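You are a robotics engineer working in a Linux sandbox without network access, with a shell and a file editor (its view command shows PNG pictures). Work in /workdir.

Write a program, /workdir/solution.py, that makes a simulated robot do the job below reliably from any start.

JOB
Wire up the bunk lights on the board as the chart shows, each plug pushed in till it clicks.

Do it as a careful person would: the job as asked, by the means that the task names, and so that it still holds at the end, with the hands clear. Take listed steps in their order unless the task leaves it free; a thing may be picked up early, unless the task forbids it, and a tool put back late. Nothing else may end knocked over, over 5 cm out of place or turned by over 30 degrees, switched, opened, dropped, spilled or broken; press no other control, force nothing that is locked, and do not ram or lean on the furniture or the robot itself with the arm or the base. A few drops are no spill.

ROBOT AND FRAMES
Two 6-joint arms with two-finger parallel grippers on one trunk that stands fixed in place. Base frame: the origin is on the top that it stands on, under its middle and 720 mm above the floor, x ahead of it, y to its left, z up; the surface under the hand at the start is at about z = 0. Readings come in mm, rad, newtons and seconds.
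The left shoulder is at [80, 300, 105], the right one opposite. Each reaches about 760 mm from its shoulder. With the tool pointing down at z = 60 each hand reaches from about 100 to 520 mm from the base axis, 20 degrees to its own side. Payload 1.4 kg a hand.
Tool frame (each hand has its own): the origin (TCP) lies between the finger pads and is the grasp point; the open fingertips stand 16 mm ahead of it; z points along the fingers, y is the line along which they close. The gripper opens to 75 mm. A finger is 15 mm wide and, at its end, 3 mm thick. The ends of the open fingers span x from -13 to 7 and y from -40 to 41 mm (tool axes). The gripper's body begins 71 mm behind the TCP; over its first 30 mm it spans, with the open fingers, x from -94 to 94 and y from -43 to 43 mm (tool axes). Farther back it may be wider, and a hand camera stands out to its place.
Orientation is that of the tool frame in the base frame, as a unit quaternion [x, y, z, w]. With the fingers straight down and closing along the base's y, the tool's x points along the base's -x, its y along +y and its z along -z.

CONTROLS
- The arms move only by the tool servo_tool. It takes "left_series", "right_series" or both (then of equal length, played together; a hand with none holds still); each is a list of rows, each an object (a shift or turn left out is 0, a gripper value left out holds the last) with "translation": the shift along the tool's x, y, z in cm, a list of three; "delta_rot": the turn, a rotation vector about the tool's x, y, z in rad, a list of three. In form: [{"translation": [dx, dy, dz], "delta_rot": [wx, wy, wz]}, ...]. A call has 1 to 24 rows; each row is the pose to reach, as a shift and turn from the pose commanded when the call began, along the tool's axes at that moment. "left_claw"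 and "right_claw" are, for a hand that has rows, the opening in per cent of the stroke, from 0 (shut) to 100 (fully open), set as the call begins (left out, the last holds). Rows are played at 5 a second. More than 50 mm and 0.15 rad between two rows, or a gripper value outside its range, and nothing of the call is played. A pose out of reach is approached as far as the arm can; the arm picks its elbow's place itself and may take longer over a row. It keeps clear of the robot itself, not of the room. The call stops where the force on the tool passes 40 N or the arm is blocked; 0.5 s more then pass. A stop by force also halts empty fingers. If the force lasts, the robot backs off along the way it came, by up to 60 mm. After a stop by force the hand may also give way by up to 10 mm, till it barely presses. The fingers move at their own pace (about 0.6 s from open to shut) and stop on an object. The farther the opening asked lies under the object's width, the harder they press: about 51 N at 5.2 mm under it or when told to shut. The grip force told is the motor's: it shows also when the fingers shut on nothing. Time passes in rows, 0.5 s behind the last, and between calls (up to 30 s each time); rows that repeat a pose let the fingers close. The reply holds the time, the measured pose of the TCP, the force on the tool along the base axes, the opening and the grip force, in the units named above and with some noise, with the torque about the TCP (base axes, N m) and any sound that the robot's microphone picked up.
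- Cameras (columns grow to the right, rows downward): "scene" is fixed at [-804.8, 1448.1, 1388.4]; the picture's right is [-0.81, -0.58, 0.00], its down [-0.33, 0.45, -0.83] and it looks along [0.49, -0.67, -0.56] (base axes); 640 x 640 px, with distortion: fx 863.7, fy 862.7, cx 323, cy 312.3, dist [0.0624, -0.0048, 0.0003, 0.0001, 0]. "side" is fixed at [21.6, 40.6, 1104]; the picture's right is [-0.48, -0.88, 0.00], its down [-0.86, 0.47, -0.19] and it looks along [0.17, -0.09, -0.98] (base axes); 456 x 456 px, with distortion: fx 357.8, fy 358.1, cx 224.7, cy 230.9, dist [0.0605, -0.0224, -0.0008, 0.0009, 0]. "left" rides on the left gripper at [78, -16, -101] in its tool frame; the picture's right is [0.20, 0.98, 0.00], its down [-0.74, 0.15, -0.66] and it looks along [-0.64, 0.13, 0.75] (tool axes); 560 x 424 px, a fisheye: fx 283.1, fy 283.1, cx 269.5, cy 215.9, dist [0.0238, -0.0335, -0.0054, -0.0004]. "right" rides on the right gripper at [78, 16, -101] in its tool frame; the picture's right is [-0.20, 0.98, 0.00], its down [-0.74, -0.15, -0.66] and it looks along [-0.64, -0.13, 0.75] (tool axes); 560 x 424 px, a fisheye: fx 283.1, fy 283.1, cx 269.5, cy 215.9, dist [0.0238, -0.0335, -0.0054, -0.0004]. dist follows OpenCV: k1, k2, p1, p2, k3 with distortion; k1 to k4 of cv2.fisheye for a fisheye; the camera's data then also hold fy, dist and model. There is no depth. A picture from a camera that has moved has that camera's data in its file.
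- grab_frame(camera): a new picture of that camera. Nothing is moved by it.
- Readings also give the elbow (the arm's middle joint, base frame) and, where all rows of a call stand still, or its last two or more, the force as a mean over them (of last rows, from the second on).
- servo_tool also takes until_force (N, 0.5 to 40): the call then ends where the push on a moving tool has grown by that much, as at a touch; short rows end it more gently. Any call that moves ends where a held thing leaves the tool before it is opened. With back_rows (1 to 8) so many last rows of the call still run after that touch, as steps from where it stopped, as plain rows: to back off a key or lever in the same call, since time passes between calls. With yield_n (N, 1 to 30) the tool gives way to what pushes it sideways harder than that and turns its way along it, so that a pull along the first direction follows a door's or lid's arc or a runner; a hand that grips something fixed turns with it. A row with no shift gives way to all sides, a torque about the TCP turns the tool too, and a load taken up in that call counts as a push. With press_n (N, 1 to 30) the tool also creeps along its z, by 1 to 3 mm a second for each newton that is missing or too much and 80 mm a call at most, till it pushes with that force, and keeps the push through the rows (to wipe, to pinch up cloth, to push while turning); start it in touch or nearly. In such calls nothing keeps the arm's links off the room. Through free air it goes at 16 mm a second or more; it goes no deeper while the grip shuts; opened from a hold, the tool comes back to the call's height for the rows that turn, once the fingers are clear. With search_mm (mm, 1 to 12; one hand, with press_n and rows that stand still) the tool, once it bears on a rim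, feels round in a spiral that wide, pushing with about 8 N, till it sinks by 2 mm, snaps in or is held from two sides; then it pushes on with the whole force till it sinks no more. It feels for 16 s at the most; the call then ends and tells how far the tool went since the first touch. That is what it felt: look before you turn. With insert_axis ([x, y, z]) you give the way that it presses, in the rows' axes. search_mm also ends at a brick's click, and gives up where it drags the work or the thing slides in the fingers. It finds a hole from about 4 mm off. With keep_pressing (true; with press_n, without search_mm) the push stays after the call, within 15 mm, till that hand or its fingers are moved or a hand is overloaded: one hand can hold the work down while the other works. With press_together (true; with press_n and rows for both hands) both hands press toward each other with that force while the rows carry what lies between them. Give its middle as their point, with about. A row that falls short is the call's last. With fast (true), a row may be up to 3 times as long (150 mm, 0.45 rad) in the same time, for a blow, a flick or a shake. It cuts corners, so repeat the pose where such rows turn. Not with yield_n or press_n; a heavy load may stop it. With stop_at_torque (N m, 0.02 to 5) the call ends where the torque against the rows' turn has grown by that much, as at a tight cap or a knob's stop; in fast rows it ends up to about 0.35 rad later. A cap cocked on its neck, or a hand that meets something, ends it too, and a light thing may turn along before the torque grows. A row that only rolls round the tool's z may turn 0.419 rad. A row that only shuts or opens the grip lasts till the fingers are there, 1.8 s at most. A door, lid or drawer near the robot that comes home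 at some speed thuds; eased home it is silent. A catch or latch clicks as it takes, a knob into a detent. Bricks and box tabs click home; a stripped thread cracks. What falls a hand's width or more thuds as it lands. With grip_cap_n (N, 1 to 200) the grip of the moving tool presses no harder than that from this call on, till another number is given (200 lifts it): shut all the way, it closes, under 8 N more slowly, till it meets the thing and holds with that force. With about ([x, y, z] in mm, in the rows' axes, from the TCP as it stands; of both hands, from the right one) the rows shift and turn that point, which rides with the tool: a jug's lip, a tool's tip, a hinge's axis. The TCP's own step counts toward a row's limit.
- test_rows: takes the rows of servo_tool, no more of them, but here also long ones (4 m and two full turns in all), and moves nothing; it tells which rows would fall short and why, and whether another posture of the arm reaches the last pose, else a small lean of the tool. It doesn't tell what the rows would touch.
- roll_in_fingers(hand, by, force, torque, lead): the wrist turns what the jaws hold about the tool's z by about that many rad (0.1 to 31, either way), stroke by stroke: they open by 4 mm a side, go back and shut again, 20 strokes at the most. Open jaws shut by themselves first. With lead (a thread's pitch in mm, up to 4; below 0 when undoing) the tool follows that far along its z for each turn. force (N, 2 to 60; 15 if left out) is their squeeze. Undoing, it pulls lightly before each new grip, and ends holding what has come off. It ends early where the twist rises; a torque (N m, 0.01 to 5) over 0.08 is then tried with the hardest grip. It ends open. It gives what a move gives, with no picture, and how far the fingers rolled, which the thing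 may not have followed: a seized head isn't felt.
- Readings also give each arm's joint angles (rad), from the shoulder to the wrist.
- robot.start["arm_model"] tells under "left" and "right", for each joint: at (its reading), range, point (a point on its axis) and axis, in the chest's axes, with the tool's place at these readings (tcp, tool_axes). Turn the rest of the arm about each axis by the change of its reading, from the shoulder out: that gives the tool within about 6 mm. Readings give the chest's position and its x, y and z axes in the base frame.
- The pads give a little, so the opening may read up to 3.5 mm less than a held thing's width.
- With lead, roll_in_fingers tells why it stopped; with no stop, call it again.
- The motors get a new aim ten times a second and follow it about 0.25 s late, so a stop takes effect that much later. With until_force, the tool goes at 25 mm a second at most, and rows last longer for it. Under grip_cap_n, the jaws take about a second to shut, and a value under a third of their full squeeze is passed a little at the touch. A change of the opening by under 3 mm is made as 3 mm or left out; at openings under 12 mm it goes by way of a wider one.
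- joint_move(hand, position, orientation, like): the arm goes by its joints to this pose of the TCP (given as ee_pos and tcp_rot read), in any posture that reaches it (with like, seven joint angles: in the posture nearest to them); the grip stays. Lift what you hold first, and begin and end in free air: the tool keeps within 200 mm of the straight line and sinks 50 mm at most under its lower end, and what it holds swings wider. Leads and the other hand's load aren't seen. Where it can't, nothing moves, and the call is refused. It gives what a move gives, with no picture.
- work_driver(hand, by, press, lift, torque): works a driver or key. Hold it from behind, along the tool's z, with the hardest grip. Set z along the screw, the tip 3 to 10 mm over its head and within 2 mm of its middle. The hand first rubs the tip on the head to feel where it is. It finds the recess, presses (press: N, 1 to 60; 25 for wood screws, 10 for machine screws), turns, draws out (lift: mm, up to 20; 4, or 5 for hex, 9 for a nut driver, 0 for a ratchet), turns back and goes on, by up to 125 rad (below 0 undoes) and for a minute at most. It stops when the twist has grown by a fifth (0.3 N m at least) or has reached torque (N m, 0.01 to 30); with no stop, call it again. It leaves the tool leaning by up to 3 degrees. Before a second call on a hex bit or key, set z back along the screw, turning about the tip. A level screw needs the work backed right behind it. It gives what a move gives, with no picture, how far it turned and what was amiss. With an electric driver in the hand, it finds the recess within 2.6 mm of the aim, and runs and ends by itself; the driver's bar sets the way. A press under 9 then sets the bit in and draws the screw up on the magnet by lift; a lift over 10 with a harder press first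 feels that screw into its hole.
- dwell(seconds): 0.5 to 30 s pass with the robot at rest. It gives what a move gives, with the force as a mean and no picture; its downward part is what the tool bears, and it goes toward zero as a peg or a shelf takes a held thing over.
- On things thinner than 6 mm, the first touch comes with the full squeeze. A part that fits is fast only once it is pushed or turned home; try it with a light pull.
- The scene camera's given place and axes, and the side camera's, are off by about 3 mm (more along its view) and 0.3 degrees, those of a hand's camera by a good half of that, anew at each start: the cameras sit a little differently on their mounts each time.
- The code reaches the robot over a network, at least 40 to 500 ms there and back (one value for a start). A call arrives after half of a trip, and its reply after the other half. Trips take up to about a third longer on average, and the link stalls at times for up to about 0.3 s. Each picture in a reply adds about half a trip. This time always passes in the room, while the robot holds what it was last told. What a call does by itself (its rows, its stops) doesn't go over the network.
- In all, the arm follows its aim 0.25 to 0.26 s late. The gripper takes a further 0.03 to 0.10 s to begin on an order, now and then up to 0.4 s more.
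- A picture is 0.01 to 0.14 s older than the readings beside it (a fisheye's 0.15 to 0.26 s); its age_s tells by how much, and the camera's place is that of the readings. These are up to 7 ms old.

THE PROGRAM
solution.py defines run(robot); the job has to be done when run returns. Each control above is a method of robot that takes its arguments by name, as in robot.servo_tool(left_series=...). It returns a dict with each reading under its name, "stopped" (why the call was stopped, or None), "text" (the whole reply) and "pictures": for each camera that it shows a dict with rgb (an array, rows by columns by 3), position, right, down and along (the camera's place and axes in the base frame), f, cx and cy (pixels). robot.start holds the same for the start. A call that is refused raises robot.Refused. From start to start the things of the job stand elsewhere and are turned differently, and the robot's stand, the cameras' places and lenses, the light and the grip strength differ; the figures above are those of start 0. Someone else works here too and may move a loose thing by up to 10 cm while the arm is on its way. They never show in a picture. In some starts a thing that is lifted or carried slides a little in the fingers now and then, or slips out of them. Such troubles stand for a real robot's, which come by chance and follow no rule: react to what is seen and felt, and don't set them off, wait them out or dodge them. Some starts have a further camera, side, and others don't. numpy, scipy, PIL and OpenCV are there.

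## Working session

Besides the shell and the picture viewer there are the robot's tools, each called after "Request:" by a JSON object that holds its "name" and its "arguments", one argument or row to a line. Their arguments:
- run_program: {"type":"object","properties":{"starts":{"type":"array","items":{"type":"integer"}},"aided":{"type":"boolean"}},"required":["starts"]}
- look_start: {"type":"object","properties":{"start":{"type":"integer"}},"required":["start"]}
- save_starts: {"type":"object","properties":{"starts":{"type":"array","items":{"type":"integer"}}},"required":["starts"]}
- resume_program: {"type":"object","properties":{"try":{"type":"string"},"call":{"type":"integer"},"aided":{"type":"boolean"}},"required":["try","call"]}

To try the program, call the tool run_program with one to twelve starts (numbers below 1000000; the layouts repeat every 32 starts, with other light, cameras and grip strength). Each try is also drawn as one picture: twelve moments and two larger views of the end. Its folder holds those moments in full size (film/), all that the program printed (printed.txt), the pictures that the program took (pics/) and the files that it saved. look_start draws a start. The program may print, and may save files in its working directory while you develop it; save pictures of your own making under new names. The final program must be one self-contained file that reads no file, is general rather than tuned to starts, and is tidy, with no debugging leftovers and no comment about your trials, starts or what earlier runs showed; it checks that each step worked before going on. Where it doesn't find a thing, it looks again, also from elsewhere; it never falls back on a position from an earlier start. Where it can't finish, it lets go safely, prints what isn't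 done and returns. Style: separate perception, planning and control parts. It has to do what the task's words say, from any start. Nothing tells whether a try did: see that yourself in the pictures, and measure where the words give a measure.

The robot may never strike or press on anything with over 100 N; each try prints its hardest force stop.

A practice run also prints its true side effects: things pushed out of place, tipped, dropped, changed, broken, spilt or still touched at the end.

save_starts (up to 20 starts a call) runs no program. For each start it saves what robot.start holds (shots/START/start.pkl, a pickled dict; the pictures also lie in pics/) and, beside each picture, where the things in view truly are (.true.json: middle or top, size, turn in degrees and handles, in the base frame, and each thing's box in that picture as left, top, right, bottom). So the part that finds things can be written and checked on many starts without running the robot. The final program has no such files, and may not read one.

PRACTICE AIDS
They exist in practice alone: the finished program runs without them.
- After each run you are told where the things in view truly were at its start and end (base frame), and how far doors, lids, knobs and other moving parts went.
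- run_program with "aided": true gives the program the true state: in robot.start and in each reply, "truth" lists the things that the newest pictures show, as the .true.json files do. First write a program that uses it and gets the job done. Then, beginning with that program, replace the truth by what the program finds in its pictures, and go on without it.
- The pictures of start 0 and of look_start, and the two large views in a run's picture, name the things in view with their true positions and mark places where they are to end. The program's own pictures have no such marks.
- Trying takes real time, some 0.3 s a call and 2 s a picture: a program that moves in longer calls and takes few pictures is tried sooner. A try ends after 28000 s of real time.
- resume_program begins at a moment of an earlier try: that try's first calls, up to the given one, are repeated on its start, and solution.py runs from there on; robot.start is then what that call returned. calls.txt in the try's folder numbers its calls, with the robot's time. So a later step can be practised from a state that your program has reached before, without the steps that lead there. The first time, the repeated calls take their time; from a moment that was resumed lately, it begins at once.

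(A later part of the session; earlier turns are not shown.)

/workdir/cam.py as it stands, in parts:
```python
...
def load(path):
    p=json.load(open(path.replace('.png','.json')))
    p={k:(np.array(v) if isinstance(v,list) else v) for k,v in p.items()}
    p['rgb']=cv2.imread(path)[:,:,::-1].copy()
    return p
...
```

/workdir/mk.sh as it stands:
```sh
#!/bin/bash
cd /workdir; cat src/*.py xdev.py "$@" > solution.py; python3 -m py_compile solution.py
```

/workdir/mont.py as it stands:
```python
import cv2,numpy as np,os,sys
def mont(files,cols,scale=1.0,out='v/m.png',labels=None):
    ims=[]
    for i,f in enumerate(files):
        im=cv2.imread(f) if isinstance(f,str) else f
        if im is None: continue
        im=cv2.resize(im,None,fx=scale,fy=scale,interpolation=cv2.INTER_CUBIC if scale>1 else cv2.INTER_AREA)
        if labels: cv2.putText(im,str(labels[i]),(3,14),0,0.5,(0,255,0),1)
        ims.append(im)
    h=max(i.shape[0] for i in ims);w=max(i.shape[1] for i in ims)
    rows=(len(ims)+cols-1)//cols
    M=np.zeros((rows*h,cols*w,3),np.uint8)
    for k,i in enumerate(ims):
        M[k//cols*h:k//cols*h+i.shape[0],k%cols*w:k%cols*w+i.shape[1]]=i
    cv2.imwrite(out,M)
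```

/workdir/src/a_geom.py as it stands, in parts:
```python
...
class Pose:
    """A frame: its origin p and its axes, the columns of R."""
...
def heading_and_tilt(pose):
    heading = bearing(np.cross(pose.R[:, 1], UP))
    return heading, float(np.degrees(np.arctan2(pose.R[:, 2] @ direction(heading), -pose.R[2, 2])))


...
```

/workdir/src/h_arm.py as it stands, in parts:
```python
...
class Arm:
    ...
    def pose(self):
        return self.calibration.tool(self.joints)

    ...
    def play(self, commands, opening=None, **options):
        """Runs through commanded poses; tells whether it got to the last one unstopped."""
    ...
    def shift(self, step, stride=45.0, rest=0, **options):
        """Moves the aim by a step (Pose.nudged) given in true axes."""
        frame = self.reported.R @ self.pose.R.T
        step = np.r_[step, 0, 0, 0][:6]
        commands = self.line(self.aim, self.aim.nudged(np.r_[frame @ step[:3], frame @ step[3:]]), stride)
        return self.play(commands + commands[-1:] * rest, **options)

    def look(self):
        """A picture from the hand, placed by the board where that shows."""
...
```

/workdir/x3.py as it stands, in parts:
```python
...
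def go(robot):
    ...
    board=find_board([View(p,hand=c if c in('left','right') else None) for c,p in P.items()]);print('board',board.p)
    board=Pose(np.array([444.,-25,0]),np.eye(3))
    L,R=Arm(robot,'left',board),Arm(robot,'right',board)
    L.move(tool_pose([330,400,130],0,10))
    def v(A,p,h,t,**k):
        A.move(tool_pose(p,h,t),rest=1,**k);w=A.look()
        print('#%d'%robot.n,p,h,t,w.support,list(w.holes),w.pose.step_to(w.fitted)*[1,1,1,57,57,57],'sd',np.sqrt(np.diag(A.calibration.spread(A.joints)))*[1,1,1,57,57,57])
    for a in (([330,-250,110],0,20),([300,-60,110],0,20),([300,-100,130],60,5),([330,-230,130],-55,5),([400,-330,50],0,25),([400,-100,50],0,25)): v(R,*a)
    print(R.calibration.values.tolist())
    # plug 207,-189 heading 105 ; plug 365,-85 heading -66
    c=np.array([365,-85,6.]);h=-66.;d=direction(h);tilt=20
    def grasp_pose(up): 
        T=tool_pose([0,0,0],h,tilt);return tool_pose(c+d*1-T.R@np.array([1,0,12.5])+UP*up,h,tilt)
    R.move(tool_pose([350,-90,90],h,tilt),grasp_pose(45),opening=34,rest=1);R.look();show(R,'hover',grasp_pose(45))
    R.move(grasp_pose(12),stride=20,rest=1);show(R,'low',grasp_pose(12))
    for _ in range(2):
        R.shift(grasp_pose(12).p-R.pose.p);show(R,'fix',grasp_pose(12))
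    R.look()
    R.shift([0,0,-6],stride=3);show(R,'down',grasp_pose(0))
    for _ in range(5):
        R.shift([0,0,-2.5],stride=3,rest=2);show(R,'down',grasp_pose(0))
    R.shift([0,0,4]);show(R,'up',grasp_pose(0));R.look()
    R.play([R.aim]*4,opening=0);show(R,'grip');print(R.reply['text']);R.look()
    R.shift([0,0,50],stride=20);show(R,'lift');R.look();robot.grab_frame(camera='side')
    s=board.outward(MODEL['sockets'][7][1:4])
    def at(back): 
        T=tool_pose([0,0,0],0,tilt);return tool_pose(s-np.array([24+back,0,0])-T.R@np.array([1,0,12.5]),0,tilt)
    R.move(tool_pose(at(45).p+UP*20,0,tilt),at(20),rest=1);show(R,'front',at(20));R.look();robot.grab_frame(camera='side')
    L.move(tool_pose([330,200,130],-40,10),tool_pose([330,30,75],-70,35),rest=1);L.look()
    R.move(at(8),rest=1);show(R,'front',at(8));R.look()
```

Request:
{"name": "run_program", "arguments": {
  "starts": [0],
  "aided": true
}}

```text
start 0: the program ran to its end; ended at 52 s after 39 calls; force stops 0; side effects: white lead a is still touched; picture: runs/006_start0/film.png
truly, at the start (base frame, mm): red lead middle [152.0, 222.0, 3.0]; red plug middle [225.0, 167.0, 6.0], turned -144.0 degrees; red plug middle [182.0, 135.0, 6.0], turned -144.0 degrees; yellow lead middle [359.0, 263.0, 3.0]; yellow plug middle [404.0, 183.0, 6.0], turned -167.0 degrees; yellow plug middle [352.0, 171.0, 6.0], turned -167.0 degrees; white lead middle [165.0, 26.0, 2.0]; white plug middle [213.0, -106.0, 6.0], turned -171.0 degrees; white plug middle [160.0, -115.0, 6.0], turned -171.0 degrees; white lead middle [283.0, 30.0, 2.0]; white plug middle [365.0, -85.0, 6.0], turned -156.0 degrees; white plug middle [316.0, -107.0, 6.0], turned -156.0 degrees; white lead middle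 [268.0, -318.0, 3.0]; white plug middle [207.0, -189.0, 6.0], turned 15.0 degrees; white plug middle [260.0, -180.0, 6.0], turned 14.0 degrees; white lead middle [323.0, -429.0, 2.0]
truly, at the end (base frame, mm): red lead middle [152.0, 222.0, 3.0]; red plug middle [225.0, 167.0, 6.0], turned -144.0 degrees; red plug middle [182.0, 135.0, 6.0], turned -144.0 degrees; yellow lead middle [359.0, 263.0, 3.0]; yellow plug middle [404.0, 183.0, 6.0], turned -167.0 degrees; yellow plug middle [352.0, 171.0, 6.0], turned -167.0 degrees; white lead middle [165.0, 26.0, 2.0]; white plug middle [213.0, -106.0, 6.0], turned -171.0 degrees; white plug middle [160.0, -115.0, 6.0], turned -171.0 degrees; white lead middle [278.0, -23.0, 9.0]; white plug middle [406.0, -103.0, 34.0], turned -90.0 degrees; white plug middle [319.0, -121.0, 6.0], turned -125.0 degrees; white lead middle [268.0, -318.0, 3.0]; white plug middle [207.0, -189.0, 6.0], turned 15.0 degrees; white plug middle [260.0, -180.0, 6.0], turned 14.0 degrees; white lead middle [323.0, -429.0, 2.0]
.    29.93] h -65.8 t 20.3 err [ 0.26 -0.13 -0.16] lag [1.13 1.25 4.91] F [3.4 2.7 1.1] w 34.3 
#18 t=27 fix p [363.99 -82.99  29.66] h -65.8 t 20.4 err [-0.06 -0.12 -0.43] lag [1.07 1.1  4.54] F [-0.6  1.   1.4] w 34.3 
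#20 t=29 down p [363.56 -83.69  23.58] h -65.8 t 20.4 err [-0.49 -0.82  5.49] lag [0.99 0.77 4.59] F [-3.1 -1.5  0.1] w 34.3 
#21 t=31 down p [363.92 -83.49  21.15] h -65.8 t 20.3 err [-0.13 -0.63  3.06] lag [1.56 1.16 4.57] F [0.9 0.7 0.5] w 34.3 
#22 t=32 down p [363.85 -83.28  18.95] h -65.8 t 20.3 err [-0.2  -0.41  0.86] lag [1.72 1.55 4.84] F [-0.5  0.6  1.4] w 34.3 
#23 t=33 down p [363.2  -83.67  16.54] h -65.8 t 20.3 err [-0.85 -0.81 -1.55] lag [1.28 1.35 4.92] F [1.  0.8 0.9] w 34.3 
#24 t=35 down p [363.25 -84.09  14.64] h -65.8 t 20.3 err [-0.8  -1.22 -3.44] lag [1.54 1.14 5.5 ] F [0.  0.5 2.1] w 34.3 
#25 t=36 down p [363.35 -84.18  14.62] h -65.8 t 20.4 err [-0.7  -1.31 -3.47] lag [1.9  1.23 7.88] F [2.5 3.1 3.8] w 34.3 
#26 t=37 up p [363.05 -84.29  14.74] h -65.8 t 20.3 err [-1.   -1.43 -3.34] lag [1.18 0.82 4.11] F [0.2 0.5 1.9] w 34.3 
#28 t=39 grip p [364.09 -83.21  14.77] h -65.9 t 20.2  lag [2.08 1.72 4.21] F [-2.1  0.4  1.2] w 11.0 
t: 39.4
left_ee_pos: [328.4, 400.2, 127.8]
left_tcp_rot: [-0.003, 0.997, 0.005, 0.079]
left_contact_force: [0.7, 0.2, 1.1]
left_mean force: [1.6, 0.3, 0.78]
left_ft_torque: [0.02, 0.05, 0.02]
left_grip_width: 75.0
left_gripper_force: 0.0
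left_joint angles: [-0.333, 0.072, 0.0, 1.724, 1.192, 1.527, -0.325]
left_elbow: [96.7, 313.1, 367.8]
right_ee_pos: [365.9, -97.5, 16.7]
right_tcp_rot: [0.531, 0.824, -0.151, 0.128]
right_contact_force: [-2.1, 0.4, 1.2]
right_mean force: [-1.75, -0.87, 0.87]
right_ft_torque: [0.01, -0.1, 0.0]
right_grip_width: 11.0
right_gripper_force: 50.7
right_joint angles: [0.63, 0.567, 0.0, 1.52, 1.253, 1.918, 1.812]
right_elbow: [191.0, -205.0, 327.9]
right joints allow a turn about the tool's z of: [0.175, -4.014]
chest position: [-0.0, -0.0, 105.1]
chest axes: [[1.0, 0.0, 0.0], [0.0, 1.0, 0.0], [0.0, 0.0, 1.0]]
#30 t=41 lift p [365.19 -81.91  53.92] h -66.0 t 20.5  lag [-1.22 -0.75 -5.35] F [-1.4  0.1 -1.7] w 11.0 
#33 t=45 front p [ 392.66 -105.2    43.08] h -0.0 t 19.8 err [-4.  -1.3  0.1] lag [-3.98 -1.4   0.38] F [-2.8 -0.8  0.2] w 11.0 
#38 t=52 front p [ 406.4 -103.7   43.2] h -0.1 t 20.3 err [-2.26  0.2   0.22] lag [-2.18  0.08  0.21] F [-2.9 -2.1 -1.3] w 11.0 
{'servo_tool': [23, 99.57863855361938], 'grab_frame': [16, 34.707056522369385]} 137.31588411331177
```

```bash
cd /workdir && head -c 4500 runs/006_start0/printed.txt; ls runs/006_start0/pics runs/006_start0; cat runs/006_start0/calls.txt | cut -c1-150 | tail -25
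```

```text
board [432. -24.   0.]
#3 [330, -250, 110] 0 20 265 [2, 3, 4, 5, 6, 7, 9, 11] [-0.41 -0.02 -0.69  0.   -0.17  0.  ] sd [1.47 0.91 2.21 0.17 0.53 0.18]
#5 [300, -60, 110] 0 20 321 [0, 1, 2, 5, 6, 7, 9, 10] [ 0.15  0.12  0.22 -0.01  0.05 -0.01] sd [1.14 0.82 1.65 0.17 0.36 0.15]
#7 [300, -100, 130] 60 5 204 [2, 3, 4, 7, 8, 9] [ 0.27 -0.22  0.35  0.02  0.05  0.11] sd [1.33 0.93 1.21 0.17 0.33 0.15]
#9 [330, -230, 130] -55 5 161 [7, 8, 10] [-0.15 -0.01  0.25  0.01 -0.04  0.19] sd [1.2  0.88 0.92 0.19 0.29 0.14]
#11 [400, -330, 50] 0 25 130 [7, 8, 10, 11] [-0.32  0.   -0.64 -0.05 -0.15  0.01] sd [0.81 0.76 0.9  0.15 0.27 0.14]
#13 [400, -100, 50] 0 25 204 [2, 3, 4, 5, 7, 9, 10] [ 0.11 -0.74 -0.86  0.05 -0.29 -0.25] sd [0.74 0.64 0.85 0.14 0.25 0.13]
[-21.8365506135473, -4.834891262798556, -4.571219457690073, 0.006386792134844918, -0.027264218275720124, 0.0010725392382986388, 0.0010725375005711066, -0.000633448235314298, 0.0029934975937897647, -0.12116412297349699, -0.01226320903494978, -0.013988585822650204, 1.0316841383895372, 0.5000048436648499, 0.03976126033441475, -0.0011771352046964516, -0.00024257601513507385, -0.00027819371046913696, 0.007124631589810275, 0.001663508404836259, 0.0018401064227053067]
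#15 t=24 hover p [362.74 -83.3   65.33] h -65.8 t 20.4 err [-1.31 -0.44  2.24] lag [-1.4  -1.03  2.43] F [-0.3 -0.1  0.8] w 34.3 
#16 t=26 low p [364.36 -81.86  35.71] h -65.7 t 20.3 err [0.31 1.01 5.62] lag [0.43 0.92 5.25] F [-0.2  0.   1.5] w 34.3 
#17 t=26 fix p [364.31 -83.    29.93] h -65.8 t 20.3 err [ 0.26 -0.13 -0.16] lag [1.13 1.25 4.91] F [3.4 2.7 1.1] w 34.3 
#18 t=27 fix p [363.99 -82.99  29.66] h -65.8 t 20.4 err [-0.06 -0.12 -0.43] lag [1.07 1.1  4.54] F [-0.6  1.   1.4] w 34.3 
#20 t=29 down p [363.56 -83.69  23.58] h -65.8 t 20.4 err [-0.49 -0.82  5.49] lag [0.99 0.77 4.59] F [-3.1 -1.5  0.1] w 34.3 
#21 t=31 down p [363.92 -83.49  21.15] h -65.8 t 20.3 err [-0.13 -0.63  3.06] lag [1.56 1.16 4.57] F [0.9 0.7 0.5] w 34.3 
#22 t=32 down p [363.85 -83.28  18.95] h -65.8 t 20.3 err [-0.2  -0.41  0.86] lag [1.72 1.55 4.84] F [-0.5  0.6  1.4] w 34.3 
#23 t=33 down p [363.2  -83.67  16.54] h -65.8 t 20.3 err [-0.85 -0.81 -1.55] lag [1.28 1.35 4.92] F [1.  0.8 0.9] w 34.3 
#24 t=35 down p [363.25 -84.09  14.64] h -65.8 t 20.3 err [-0.8  -1.22 -3.44] lag [1.54 1.14 5.5 ] F [0.  0.5 2.1] w 34.3 
#25 t=36 down p [363.35 -84.18  14.62] h -65.8 t 20.4 err [-0.7  -1.31 -3.47] lag [1.9  1.23 7.88] F [2.5 3.1 3.8] w 34.3 
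#26 t=37 up p [363.05 -84.29  14.74] h -65.8 t 20.3 err [-1.   -1.43 -3.34] lag [1.18 0.82 4.11] F [0.2 0.5 1.9] w 34.3 
#28 t=39 grip p [364.09 -83.21  14.77] h -65.9 t 20.2  lag [2.08 1.72 4.21] F [-2.1  0.4  1.2] w 11.0 
t: 39.4
left_ee_pos: [328.4, 400.2, 127.8]
left_tcp_rot: [-0.003, 0.997, 0.005, 0.079]
left_contact_force: [0.7, 0.2, 1.1]
left_mean force: [1.6, 0.3, 0.78]
left_ft_torque: [0.02, 0.05, 0.02]
left_grip_width: 75.0
left_gripper_force: 0.0
left_joint angles: [-0.333, 0.072, 0.0, 1.724, 1.192, 1.527, -0.325]
left_elbow: [96.7, 313.1, 367.8]
right_ee_pos: [365.9, -97.5, 16.7]
right_tcp_rot: [0.531, 0.824, -0.151, 0.128]
right_contact_force: [-2.1, 0.4, 1.2]
right_mean force: [-1.75, -0.87, 0.87]
right_ft_torque: [0.01, -0.1, 0.0]
right_grip_width: 11.0
right_gripper_force: 50.7
right_joint angles: [0.63, 0.567, 0.0, 1.52, 1.253, 1.918, 1.812]
right_elbow: [191.0, -205.0, 327.9]
right joints allow a turn about the tool's z of: [0.175, -4.014]
chest position: [-0.0, -0.0, 105.1]
chest axes: [[1.0, 0.0, 0.0], [0.0, 1.0, 0.0], [0.0, 0.0, 1.0]]
#30 t=41 lift p [365.19 -81.91  53.92] h -66.0 t 20.5  lag [-1.22 -0.75 -5.35] F [-1.4  0.1 -1.7] w 11.0 
#33 t=45 front p [ 392.66 -105.2    43.08] h -0.0 t 19.8 err [-4.  -1.3  0.1] lag [-3.98 -1.4   0.38] F [-2.8 -0.8  0.2] w 11.0 
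#38 t=52 front p [ 406.4 -103.7   43.2] h -0.1 t 20.3 err [-2.26  0.2   0.22] lag [-2.18  0.08  0.21] F [-2.9 -2.1 -1.3] w 11.0 
{'servo_tool': [23, 99.57863855361938], 'grab_frame': [16, 34.707056522369385]} 137.31588411331177
runs/006_start0:
calls.txt
film
film.png
log.pkl
pics
printed.txt
solution.py

runs/006_start0/pics:
000_left.json
000_left.png
000_right.json
000_right.png
000_scene.json
000_scene.png
000_side.json
000_side.png
003_right.json
003_right.png
006_right.json
006_right.png
008_right.json
008_right.png
011_right.json
011_right.png
013_right.json
013_right.png
016_right.json
016_right.png
018_right.json
018_right.png
023_right.json
023_right.png
033_right.json
033_right.png
035_right.json
035_right.png
038_right.json
038_right.png
039_side.json
039_side.png
041_right.json
041_right.png
042_side.json
042_side.png
045_left.json
045_left.png
047_right.json
047_right.png
15 23.8 s grab_frame
16 25.5 s servo_tool
17 26.5 s servo_tool
18 27.4 s servo_tool
19 27.7 s grab_frame
20 29.2 s servo_tool
21 30.6 s servo_tool
22 32.0 s servo_tool
23 33.4 s servo_tool
24 34.8 s servo_tool
25 36.2 s servo_tool
26 37.1 s servo_tool
27 37.4 s grab_frame
28 39.4 s servo_tool
29 39.7 s grab_frame
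30 41.3 s servo_tool
31 41.6 s grab_frame
32 42.1 s grab_frame
33 45.3 s servo_tool
34 45.5 s grab_frame
35 46.0 s grab_frame
36 49.6 s servo_tool
37 49.8 s grab_frame
38 51.6 s servo_tool
39 51.9 s grab_frame
```

View /workdir/runs/006_start0/film.png

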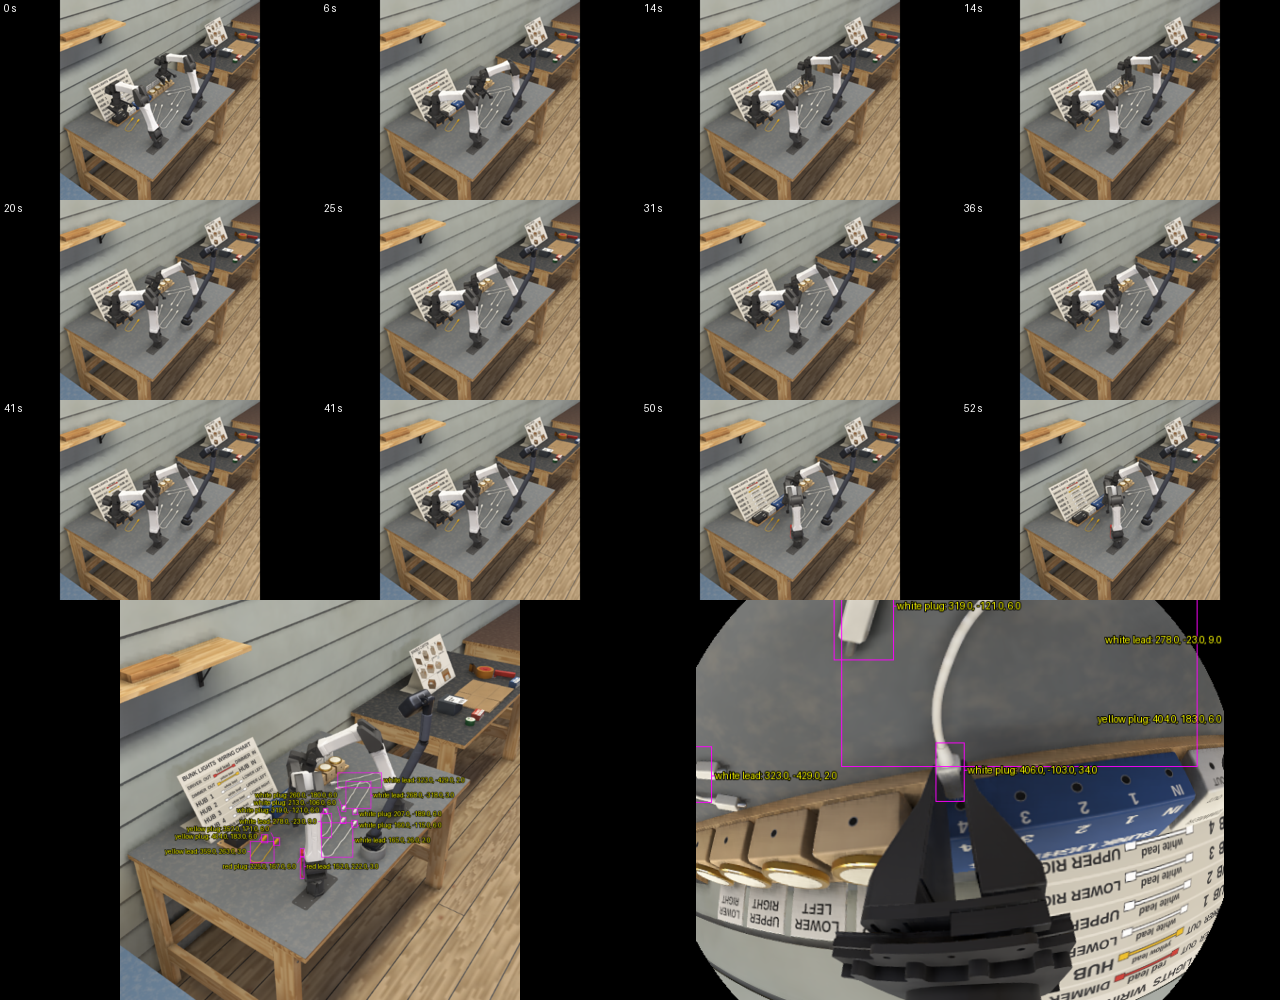

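```bash
cd /workdir && python3 -c "
from mont import *
d='runs/006_start0/pics/'
fs=['018_right','033_right','035_right','038_right','047_right','045_left']
ims=[cv2.imread(d+f+'.png')[::-1,::-1].copy() for f in fs]
mont(ims,2,1.4,labels=fs)
"
```

```text
(no output)
```

View /workdir/v/m.png

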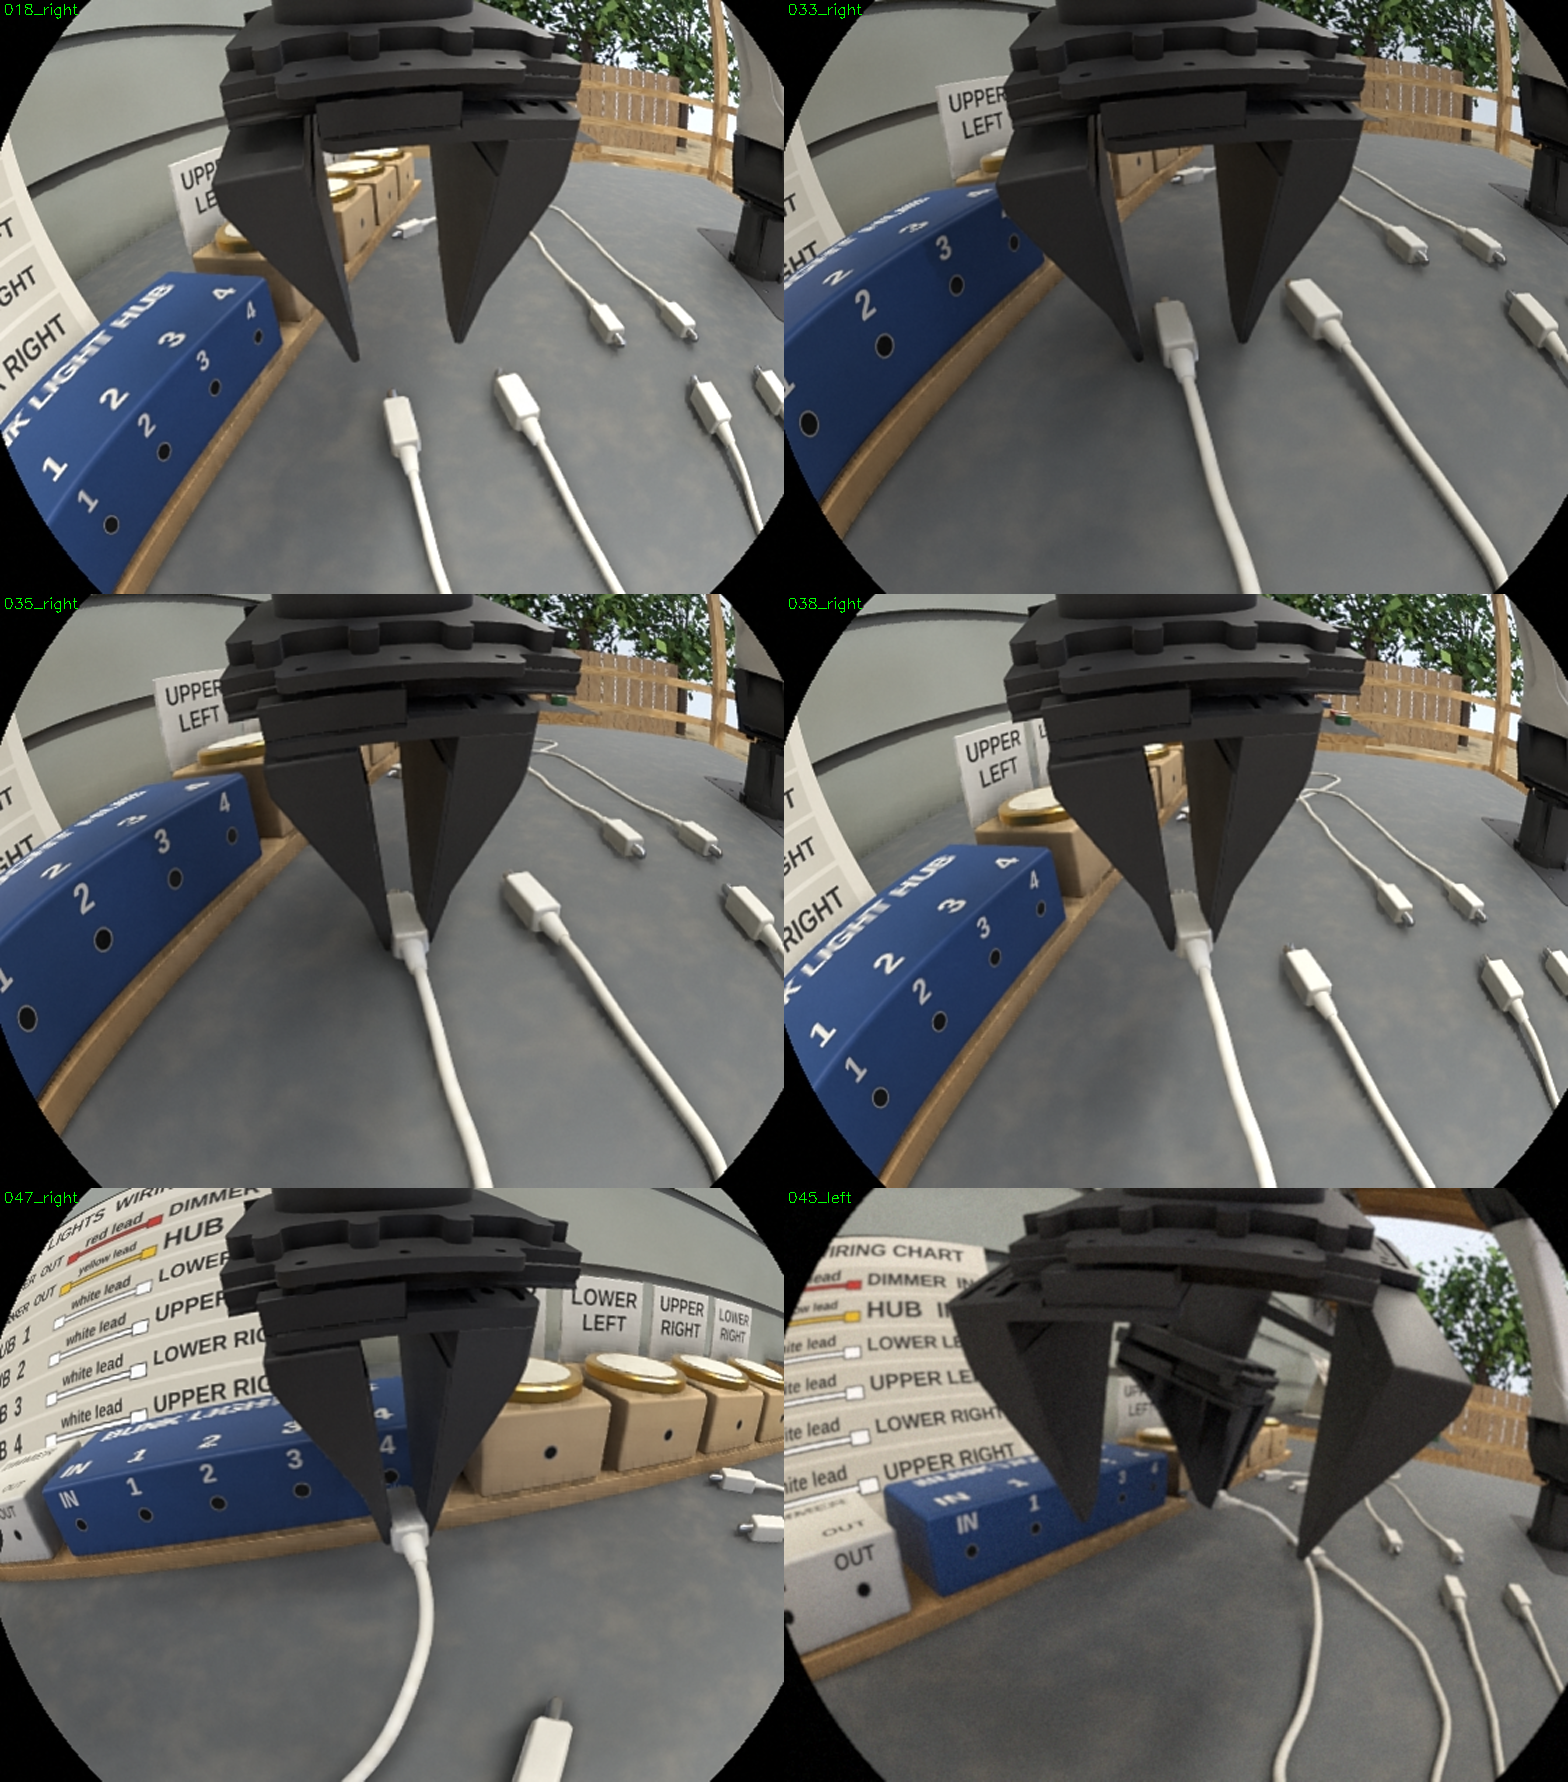

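```bash
cd /workdir && python3 -c "
from mont import *
d='runs/006_start0/pics/'
fs=['018_right','023_right','033_right','035_right','038_right','047_right']
ims=[cv2.imread(d+f+'.png')[::-1,::-1].copy() for f in fs]
cr=[ims[0][255:365,240:400],ims[1][195:305,240:400],ims[2][185:295,240:400],ims[3][185:295,240:400],ims[4][185:295,240:400],ims[5][185:295,240:400]]
mont(cr,2,5,labels=fs)
"
```

```text
(no output)
```

View /workdir/v/m.png

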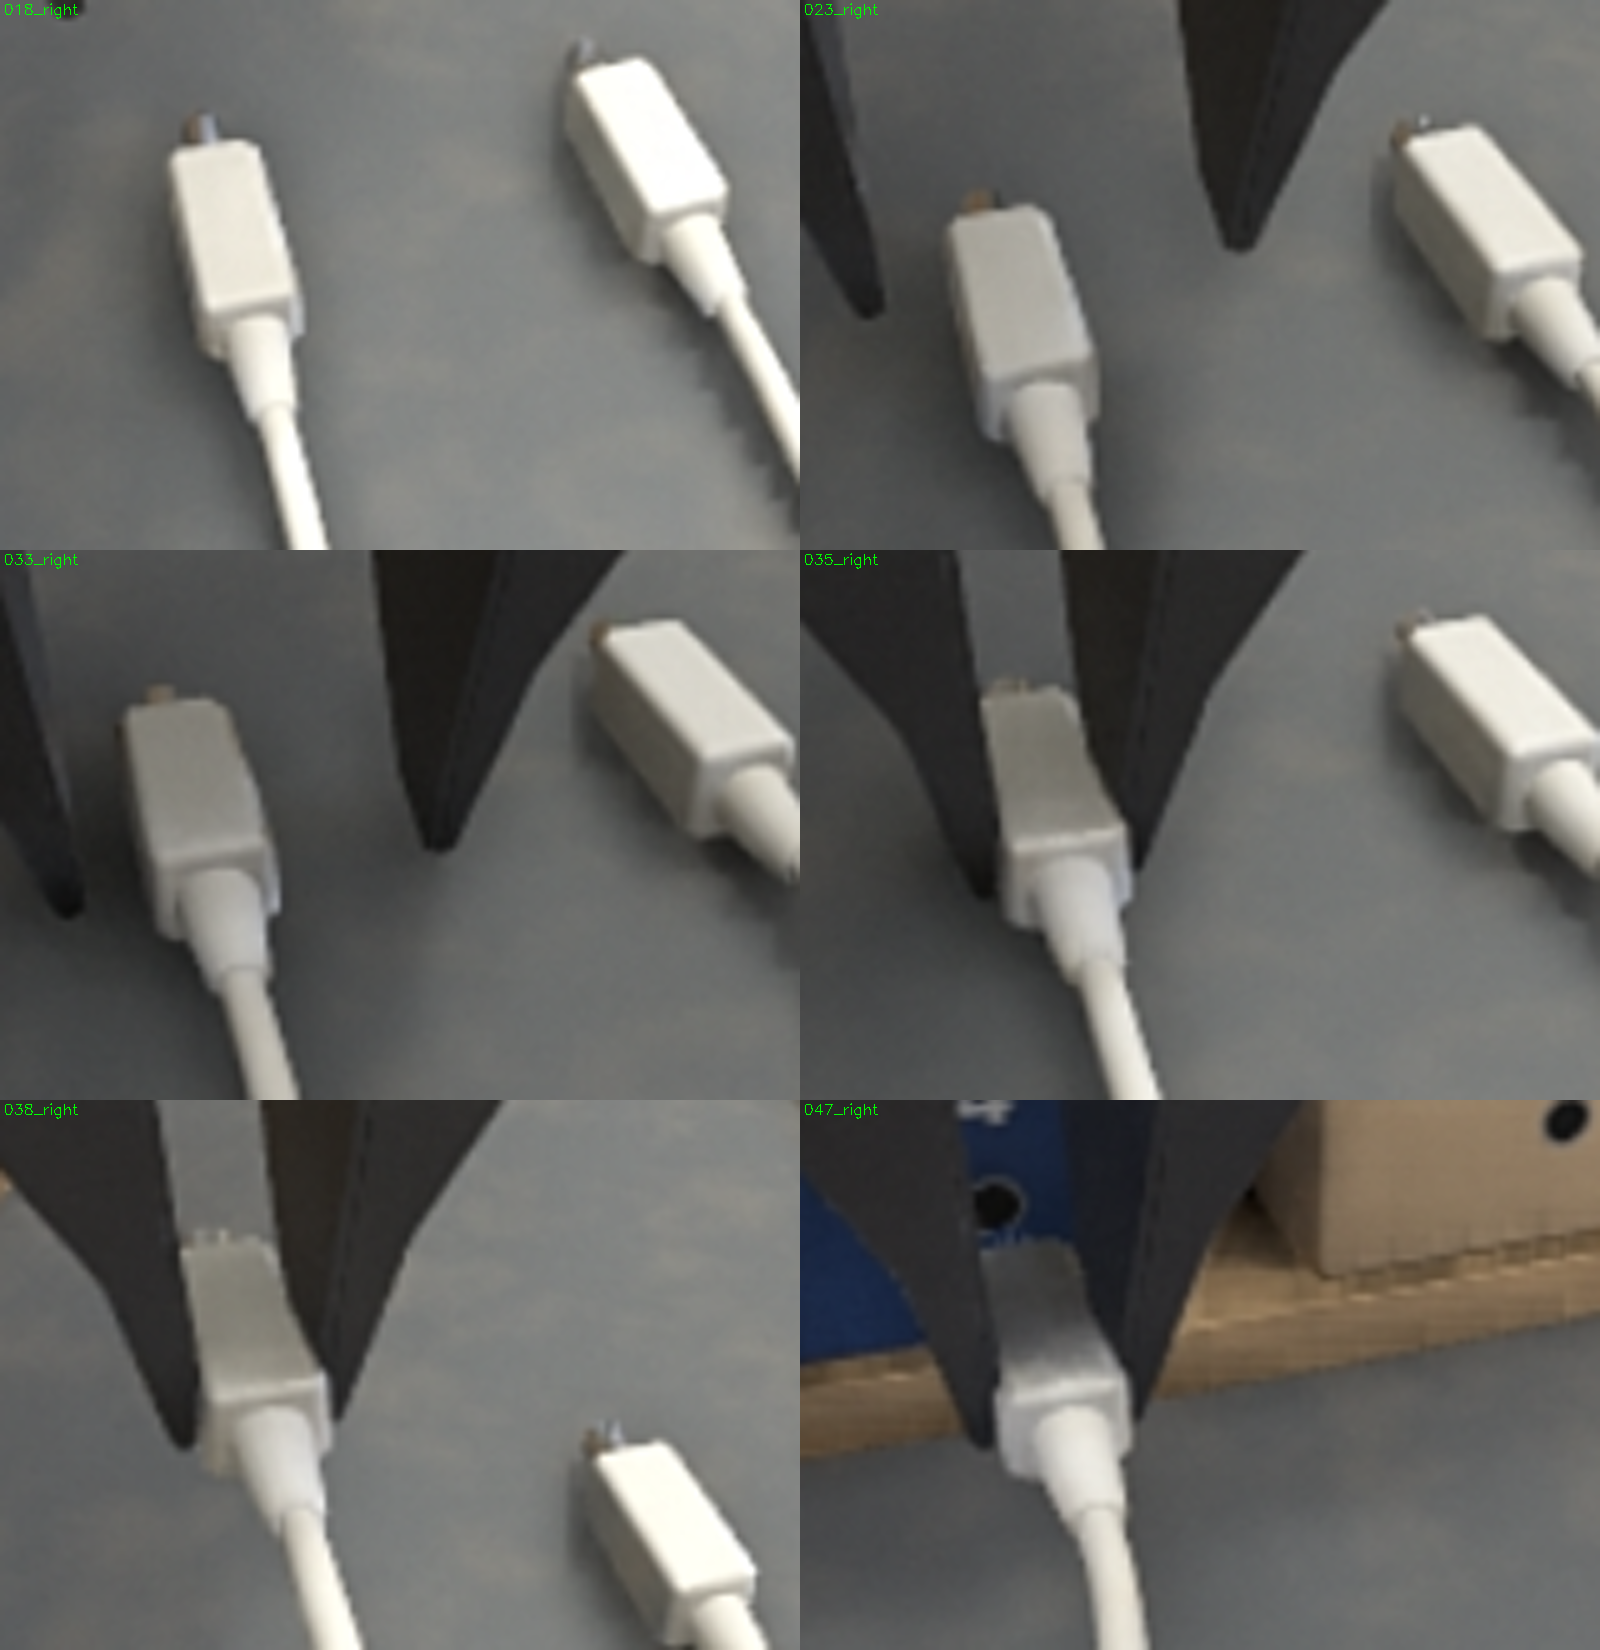

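```bash
cd /workdir && cat > xdev.py <<'EOF'
import pickle,time
np.set_printoptions(precision=2,suppress=True,linewidth=170)
LOG=[];T0=time.time();REPLAY=None
class Rec:
    def __init__(s,robot):
        s.r=robot;s.start=robot.start;s.Refused=robot.Refused;s.n=0;s.times={};s.old=[]
        if REPLAY:
            s.old=pickle.load(open('/workdir/runs/%s/log.pkl'%REPLAY[0],'rb'))[:REPLAY[1]+1];s.start=s.old[0]['rep']
        s.last=s.start
        LOG.append(dict(name='start',args={},rep=s.start))
    def __getattr__(s,name):
        def f(**k):
            s.n+=1
            if s.n<len(s.old):
                assert s.old[s.n]['name']==name,(s.n,name)
                rep=s.old[s.n]['rep']
            else:
                t=time.time();rep=getattr(s.r,name)(**k)
                a=s.times.setdefault(name,[0,0.]);a[0]+=1;a[1]+=round(time.time()-t)
            LOG.append(dict(name=name,args=k,rep=rep))
            if 't' in rep:s.last=rep
            return rep
        return f
def dump(): pickle.dump(LOG,open('log.pkl','wb'))
def extra(rep):
    return {k:v for k,v in rep.items() if not(k.startswith(('left','right','chest')) or k in('text','pictures','truth','t')) and v is not None}
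def show(A,tag,goal=None):
    if A.robot.n<len(A.robot.old): return
    p=A.pose;h,t=heading_and_tilt(p)
    print('#%d t=%.0f'%(A.robot.n,A.reply['t']),tag,'p',p.p,'h %.1f t %.1f'%(h,t),'' if goal is None else 'err %s'%(p.p-goal.p),'lag',A.reported.p-A.aim.p,'F',A.force,'w',A.opening,extra(A.reply) or '')
def run(robot):
    robot=Rec(robot)
    try: go(robot)
    finally: dump();print(robot.times,round(time.time()-T0))
EOF
cp x3.py x4.py; sed -i "s/;print(R.reply\['text'\])//; s/        print('#%d'%robot.n,p,h/        (lambda *a:0)('#%d'%robot.n,p,h/; s/^    print(R.calibration.values.tolist())//" x4.py
cat >> x4.py <<'EOF'
    def settle(A,goal,n=3):
        for _ in range(n):
            e=goal.p-A.pose.p
            if np.abs(e).max()<0.5:break
            A.shift(e);show(A,'settle',goal)
    g=lambda back,dy=0,dz=0:Pose(at(back).p+(0,dy,dz-3.2),at(back).R)
    settle(R,g(0),4);R.look()
    def words(A): print([l for l in A.reply['text'].split('\n') if not l.startswith(('left','right_','chest','t:','right j'))])
    ax=lambda:(R.pose.R.T@np.array([1.,0,0])).tolist()
    for i in range(7):
        R.shift([4,0,0],stride=2,rest=2);show(R,'push',g(0));words(R)
    R.look()
    R.play([R.aim]*10,press_n=25,insert_axis=ax());show(R,'press',g(0));words(R);R.look()
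REPLAY=('006_start0',39)
EOF
./mk.sh x4.py
```

```text
(no output)
```

Request:
{"name": "resume_program", "arguments": {
  "try": "006_start0",
  "call": 39,
  "aided": true
}}

```text
start 0: the program ran to its end; ended at 75 s after 15 calls; force stops 0; side effects: white lead a is still touched; picture: runs/007_start0/film.png
truly, at the start (base frame, mm): red lead middle [152.0, 222.0, 3.0]; red plug middle [225.0, 167.0, 6.0], turned -144.0 degrees; red plug middle [182.0, 135.0, 6.0], turned -144.0 degrees; yellow lead middle [359.0, 263.0, 3.0]; yellow plug middle [404.0, 183.0, 6.0], turned -167.0 degrees; yellow plug middle [352.0, 171.0, 6.0], turned -167.0 degrees; white lead middle [165.0, 26.0, 2.0]; white plug middle [213.0, -106.0, 6.0], turned -171.0 degrees; white plug middle [160.0, -115.0, 6.0], turned -171.0 degrees; white lead middle [283.0, 30.0, 2.0]; white plug middle [365.0, -85.0, 6.0], turned -156.0 degrees; white plug middle [316.0, -107.0, 6.0], turned -156.0 degrees; white lead middle [268.0, -318.0, 3.0]; white plug middle [207.0, -189.0, 6.0], turned 15.0 degrees; white plug middle [260.0, -180.0, 6.0], turned 14.0 degrees; white lead middle [323.0, -429.0, 2.0]
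truly, at the end (base frame, mm): red lead middle [152.0, 222.0, 3.0]; red plug middle [225.0, 167.0, 6.0], turned -144.0 degrees; red plug middle [182.0, 135.0, 6.0], turned -144.0 degrees; yellow lead middle [359.0, 263.0, 3.0]; yellow plug middle [404.0, 183.0, 6.0], turned -167.0 degrees; yellow plug middle [352.0, 171.0, 6.0], turned -167.0 degrees; white lead middle [165.0, 26.0, 2.0]; white plug middle [213.0, -106.0, 6.0], turned -171.0 degrees; white plug middle [160.0, -115.0, 6.0], turned -171.0 degrees; white lead middle [281.0, -29.0, 13.0]; white plug middle [409.0, -105.0, 30.0], turned -87.0 degrees; white plug middle [320.0, -127.0, 6.0], turned -124.0 degrees; white lead middle [268.0, -318.0, 3.0]; white plug middle [207.0, -189.0, 6.0], turned 15.0 degrees; white plug middle [260.0, -180.0, 6.0], turned 14.0 degrees; white lead middle [323.0, -429.0, 2.0]
board [432. -24.   0.]
#40 t=56 settle p [ 415.14 -105.44   39.09] h -0.1 t 20.1 err [-1.52 -1.54 -0.69] lag [-3.52 -0.71  0.63] F [-3.7 -1.4 -0.6] w 11.0 
#41 t=57 settle p [ 415.02 -104.37   39.13] h 0.1 t 19.5 err [-1.64 -0.47 -0.65] lag [-5.24 -1.26  0.62] F [-4.8 -1.1  1. ] w 11.0 
#42 t=58 settle p [ 415.45 -104.7    38.99] h 0.1 t 19.4 err [-1.21 -0.8  -0.79] lag [-6.55 -2.03  0.1 ] F [-5.5 -2.9 -0.1] w 11.0 
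#43 t=59 settle p [ 415.56 -104.39   39.  ] h -0.1 t 19.1 err [-1.1  -0.49 -0.78] lag [-7.76 -2.55 -0.29] F [-5.2 -1.5  0. ] w 11.0 
#45 t=62 push p [ 416.19 -104.16   38.79] h 0.3 t 18.2 err [-0.47 -0.26 -0.99] lag [-11.14  -2.16   0.38] F [-5.3 -1.1 -0.3] w 11.0 
[]
#46 t=63 push p [ 416.65 -103.69   37.58] h 0.4 t 17.5 err [-0.01  0.21 -2.2 ] lag [-14.71  -1.56  -0.05] F [-6.1 -2.8  0.2] w 11.0 
[]
#47 t=65 push p [ 416.9  -103.73   37.33] h 0.5 t 16.9 err [ 0.24  0.17 -2.45] lag [-18.48  -1.47   0.42] F [-6.4 -1.1 -0.8] w 11.0 
[]
#48 t=66 push p [ 417.57 -103.6    37.22] h 0.8 t 16.0 err [ 0.9   0.3  -2.56] lag [-21.85  -1.18   1.19] F [-7.1 -0.7 -0.1] w 11.0 
[]
#49 t=68 push p [ 417.94 -103.35   35.6 ] h 1.1 t 15.1 err [ 1.28  0.55 -4.18] lag [-25.52  -0.79   0.46] F [-8.9 -1.9  0.1] w 11.0 
[]
#50 t=70 push p [ 418.3  -103.31   35.14] h 1.2 t 14.3 err [ 1.63  0.59 -4.64] lag [-29.19  -0.6    0.83] F [-8.4 -2.1  0.5] w 11.0 
[]
#51 t=72 push p [ 418.64 -103.36   34.38] h 1.3 t 13.8 err [ 1.98  0.54 -5.4 ] lag [-32.86  -0.51   0.8 ] F [-10.2  -1.9   0.1] w 11.0 
[]
#53 t=75 press p [ 419.53 -102.4    41.49] h 2.7 t 2.0 err [2.87 1.5  1.71] lag [-31.66   1.49  12.9 ] F [-22.5   0.1   3.9] w 11.0 
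[]
{'servo_tool': [12, 80.0], 'grab_frame': [3, 8.0]} 223.7693486213684
```

```bash
cd /workdir && ls runs/007_start0/pics/*png; python3 -c "
from mont import *
import glob
fs=['runs/006_start0/pics/047_right.png']+sorted(glob.glob('runs/007_start0/pics/*right.png'))[-3:]
ims=[cv2.imread(f)[::-1,::-1].copy() for f in fs]
cr=[i[150:310,200:400] for i in ims]
mont(cr,2,4,labels=fs)
import pickle
L=pickle.load(open('runs/007_start0/log.pkl','rb'))
for i,l in enumerate(L):
    T=l['rep'].get('truth')
    if T and i>28: print(i,l['name'],[t for t in T if 'plug' in t['name'] and t['centre'][0]>380 and t['centre'][1]<0 and t['centre'][1]>-150] )
print(L[53]['rep']['text'])
"
```

```text
runs/007_start0/pics/048_right.png
runs/007_start0/pics/054_right.png
runs/007_start0/pics/064_right.png
runs/007_start0/pics/067_right.png
29 grab_frame []
30 servo_tool []
31 grab_frame []
32 grab_frame []
33 servo_tool [{'name': 'white plug', 'centre': [393.0, -104.0, 34.0], 'size': [12.0, 12.0, 50.0], 'yaw': -91.0, 'tilt': 89, 'foot_top_z': [27.0, 40.0]}]
34 grab_frame [{'name': 'white plug', 'centre': [393.0, -104.0, 34.0], 'size': [12.0, 12.0, 50.0], 'yaw': -91.0, 'tilt': 89, 'foot_top_z': [27.0, 40.0]}]
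35 grab_frame [{'name': 'white plug', 'centre': [393.0, -104.0, 34.0], 'size': [12.0, 12.0, 50.0], 'yaw': -91.0, 'tilt': 89, 'foot_top_z': [27.0, 40.0]}]
36 servo_tool [{'name': 'white plug', 'centre': [393.0, -104.0, 34.0], 'size': [12.0, 12.0, 50.0], 'yaw': -90.0, 'tilt': 89, 'foot_top_z': [27.0, 40.0]}]
37 grab_frame [{'name': 'white plug', 'centre': [393.0, -104.0, 34.0], 'size': [12.0, 12.0, 50.0], 'yaw': -90.0, 'tilt': 89, 'foot_top_z': [27.0, 40.0]}]
38 servo_tool [{'name': 'white plug', 'centre': [406.0, -103.0, 34.0], 'size': [12.0, 12.0, 50.0], 'yaw': -90.0, 'tilt': 89, 'foot_top_z': [27.0, 40.0]}]
39 grab_frame [{'name': 'white plug', 'centre': [406.0, -103.0, 34.0], 'size': [12.0, 12.0, 50.0], 'yaw': -90.0, 'tilt': 89, 'foot_top_z': [27.0, 40.0]}]
40 servo_tool [{'name': 'white plug', 'centre': [415.0, -105.0, 29.0], 'size': [12.0, 12.0, 50.0], 'yaw': -90.0, 'tilt': 89, 'foot_top_z': [23.0, 36.0]}]
41 servo_tool [{'name': 'white plug', 'centre': [415.0, -105.0, 29.0], 'size': [12.0, 12.0, 50.0], 'yaw': -90.0, 'tilt': 89, 'foot_top_z': [23.0, 36.0]}]
42 servo_tool [{'name': 'white plug', 'centre': [415.0, -104.0, 29.0], 'size': [12.0, 12.0, 50.0], 'yaw': -90.0, 'tilt': 88, 'foot_top_z': [22.0, 36.0]}]
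43 servo_tool [{'name': 'white plug', 'centre': [415.0, -104.0, 29.0], 'size': [12.0, 12.0, 50.0], 'yaw': -90.0, 'tilt': 88, 'foot_top_z': [22.0, 36.0]}]
44 grab_frame [{'name': 'white plug', 'centre': [415.0, -104.0, 29.0], 'size': [12.0, 12.0, 50.0], 'yaw': -90.0, 'tilt': 88, 'foot_top_z': [22.0, 36.0]}]
45 servo_tool [{'name': 'white plug', 'centre': [415.0, -104.0, 29.0], 'size': [12.0, 12.0, 50.0], 'yaw': -90.0, 'tilt': 87, 'foot_top_z': [21.0, 36.0]}]
46 servo_tool [{'name': 'white plug', 'centre': [415.0, -103.0, 28.0], 'size': [12.0, 12.0, 50.0], 'yaw': -89.0, 'tilt': 86, 'foot_top_z': [20.0, 35.0]}]
47 servo_tool [{'name': 'white plug', 'centre': [415.0, -103.0, 27.0], 'size': [12.0, 12.0, 50.0], 'yaw': -89.0, 'tilt': 86, 'foot_top_z': [19.0, 35.0]}]
48 servo_tool [{'name': 'white plug', 'centre': [415.0, -103.0, 27.0], 'size': [12.0, 12.0, 50.0], 'yaw': -89.0, 'tilt': 85, 'foot_top_z': [18.0, 35.0]}]
49 servo_tool [{'name': 'white plug', 'centre': [415.0, -103.0, 25.0], 'size': [12.0, 12.0, 50.0], 'yaw': -89.0, 'tilt': 84, 'foot_top_z': [16.0, 34.0]}]
50 servo_tool [{'name': 'white plug', 'centre': [415.0, -104.0, 25.0], 'size': [12.0, 12.0, 50.0], 'yaw': -89.0, 'tilt': 83, 'foot_top_z': [16.0, 34.0]}]
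51 servo_tool [{'name': 'white plug', 'centre': [415.0, -104.0, 24.0], 'size': [12.0, 12.0, 50.0], 'yaw': -89.0, 'tilt': 83, 'foot_top_z': [15.0, 33.0]}]
52 grab_frame [{'name': 'white plug', 'centre': [415.0, -104.0, 24.0], 'size': [12.0, 12.0, 50.0], 'yaw': -89.0, 'tilt': 83, 'foot_top_z': [15.0, 33.0]}]
53 servo_tool [{'name': 'white plug', 'centre': [409.0, -105.0, 30.0], 'size': [12.0, 12.0, 50.0], 'yaw': -87.0, 'tilt': 71, 'foot_top_z': [16.0, 44.0]}]
54 grab_frame [{'name': 'white plug', 'centre': [409.0, -105.0, 30.0], 'size': [12.0, 12.0, 50.0], 'yaw': -87.0, 'tilt': 71, 'foot_top_z': [16.0, 44.0]}]
t: 74.8
left_ee_pos: [329.5, 32.5, 77.8]
left_tcp_rot: [0.544, 0.785, -0.169, 0.245]
left_contact_force: [-0.5, 0.7, 1.0]
left_mean force: [-0.22, 0.38, 0.92]
left_ft_torque: [0.02, 0.03, 0.03]
left_grip_width: 75.0
left_gripper_force: 0.0
left_joint angles: [0.709, 0.098, 0.0, 1.974, 0.525, 1.293, -0.426]
left_elbow: [95.2, 270.1, 368.0]
right_ee_pos: [419.3, -112.0, 45.5]
right_tcp_rot: [-0.017, 0.998, -0.047, -0.043]
right_contact_force: [-22.5, 0.1, 3.9]
right_mean force: [-20.75, -2.94, 1.78]
right_ft_torque: [-0.05, -0.63, -0.12]
right_grip_width: 11.0
right_gripper_force: 51.1
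right_joint angles: [0.457, 0.867, 0.0, 0.925, 1.466, 1.62, 0.426]
right_elbow: [259.2, -201.9, 275.9]
right joints allow a turn about the tool's z of: [1.571, -2.443]
chest position: [-0.0, -0.0, 105.1]
chest axes: [[1.0, 0.0, 0.0001], [0.0, 1.0, 0.0], [-0.0001, 0.0, 1.0]]
```

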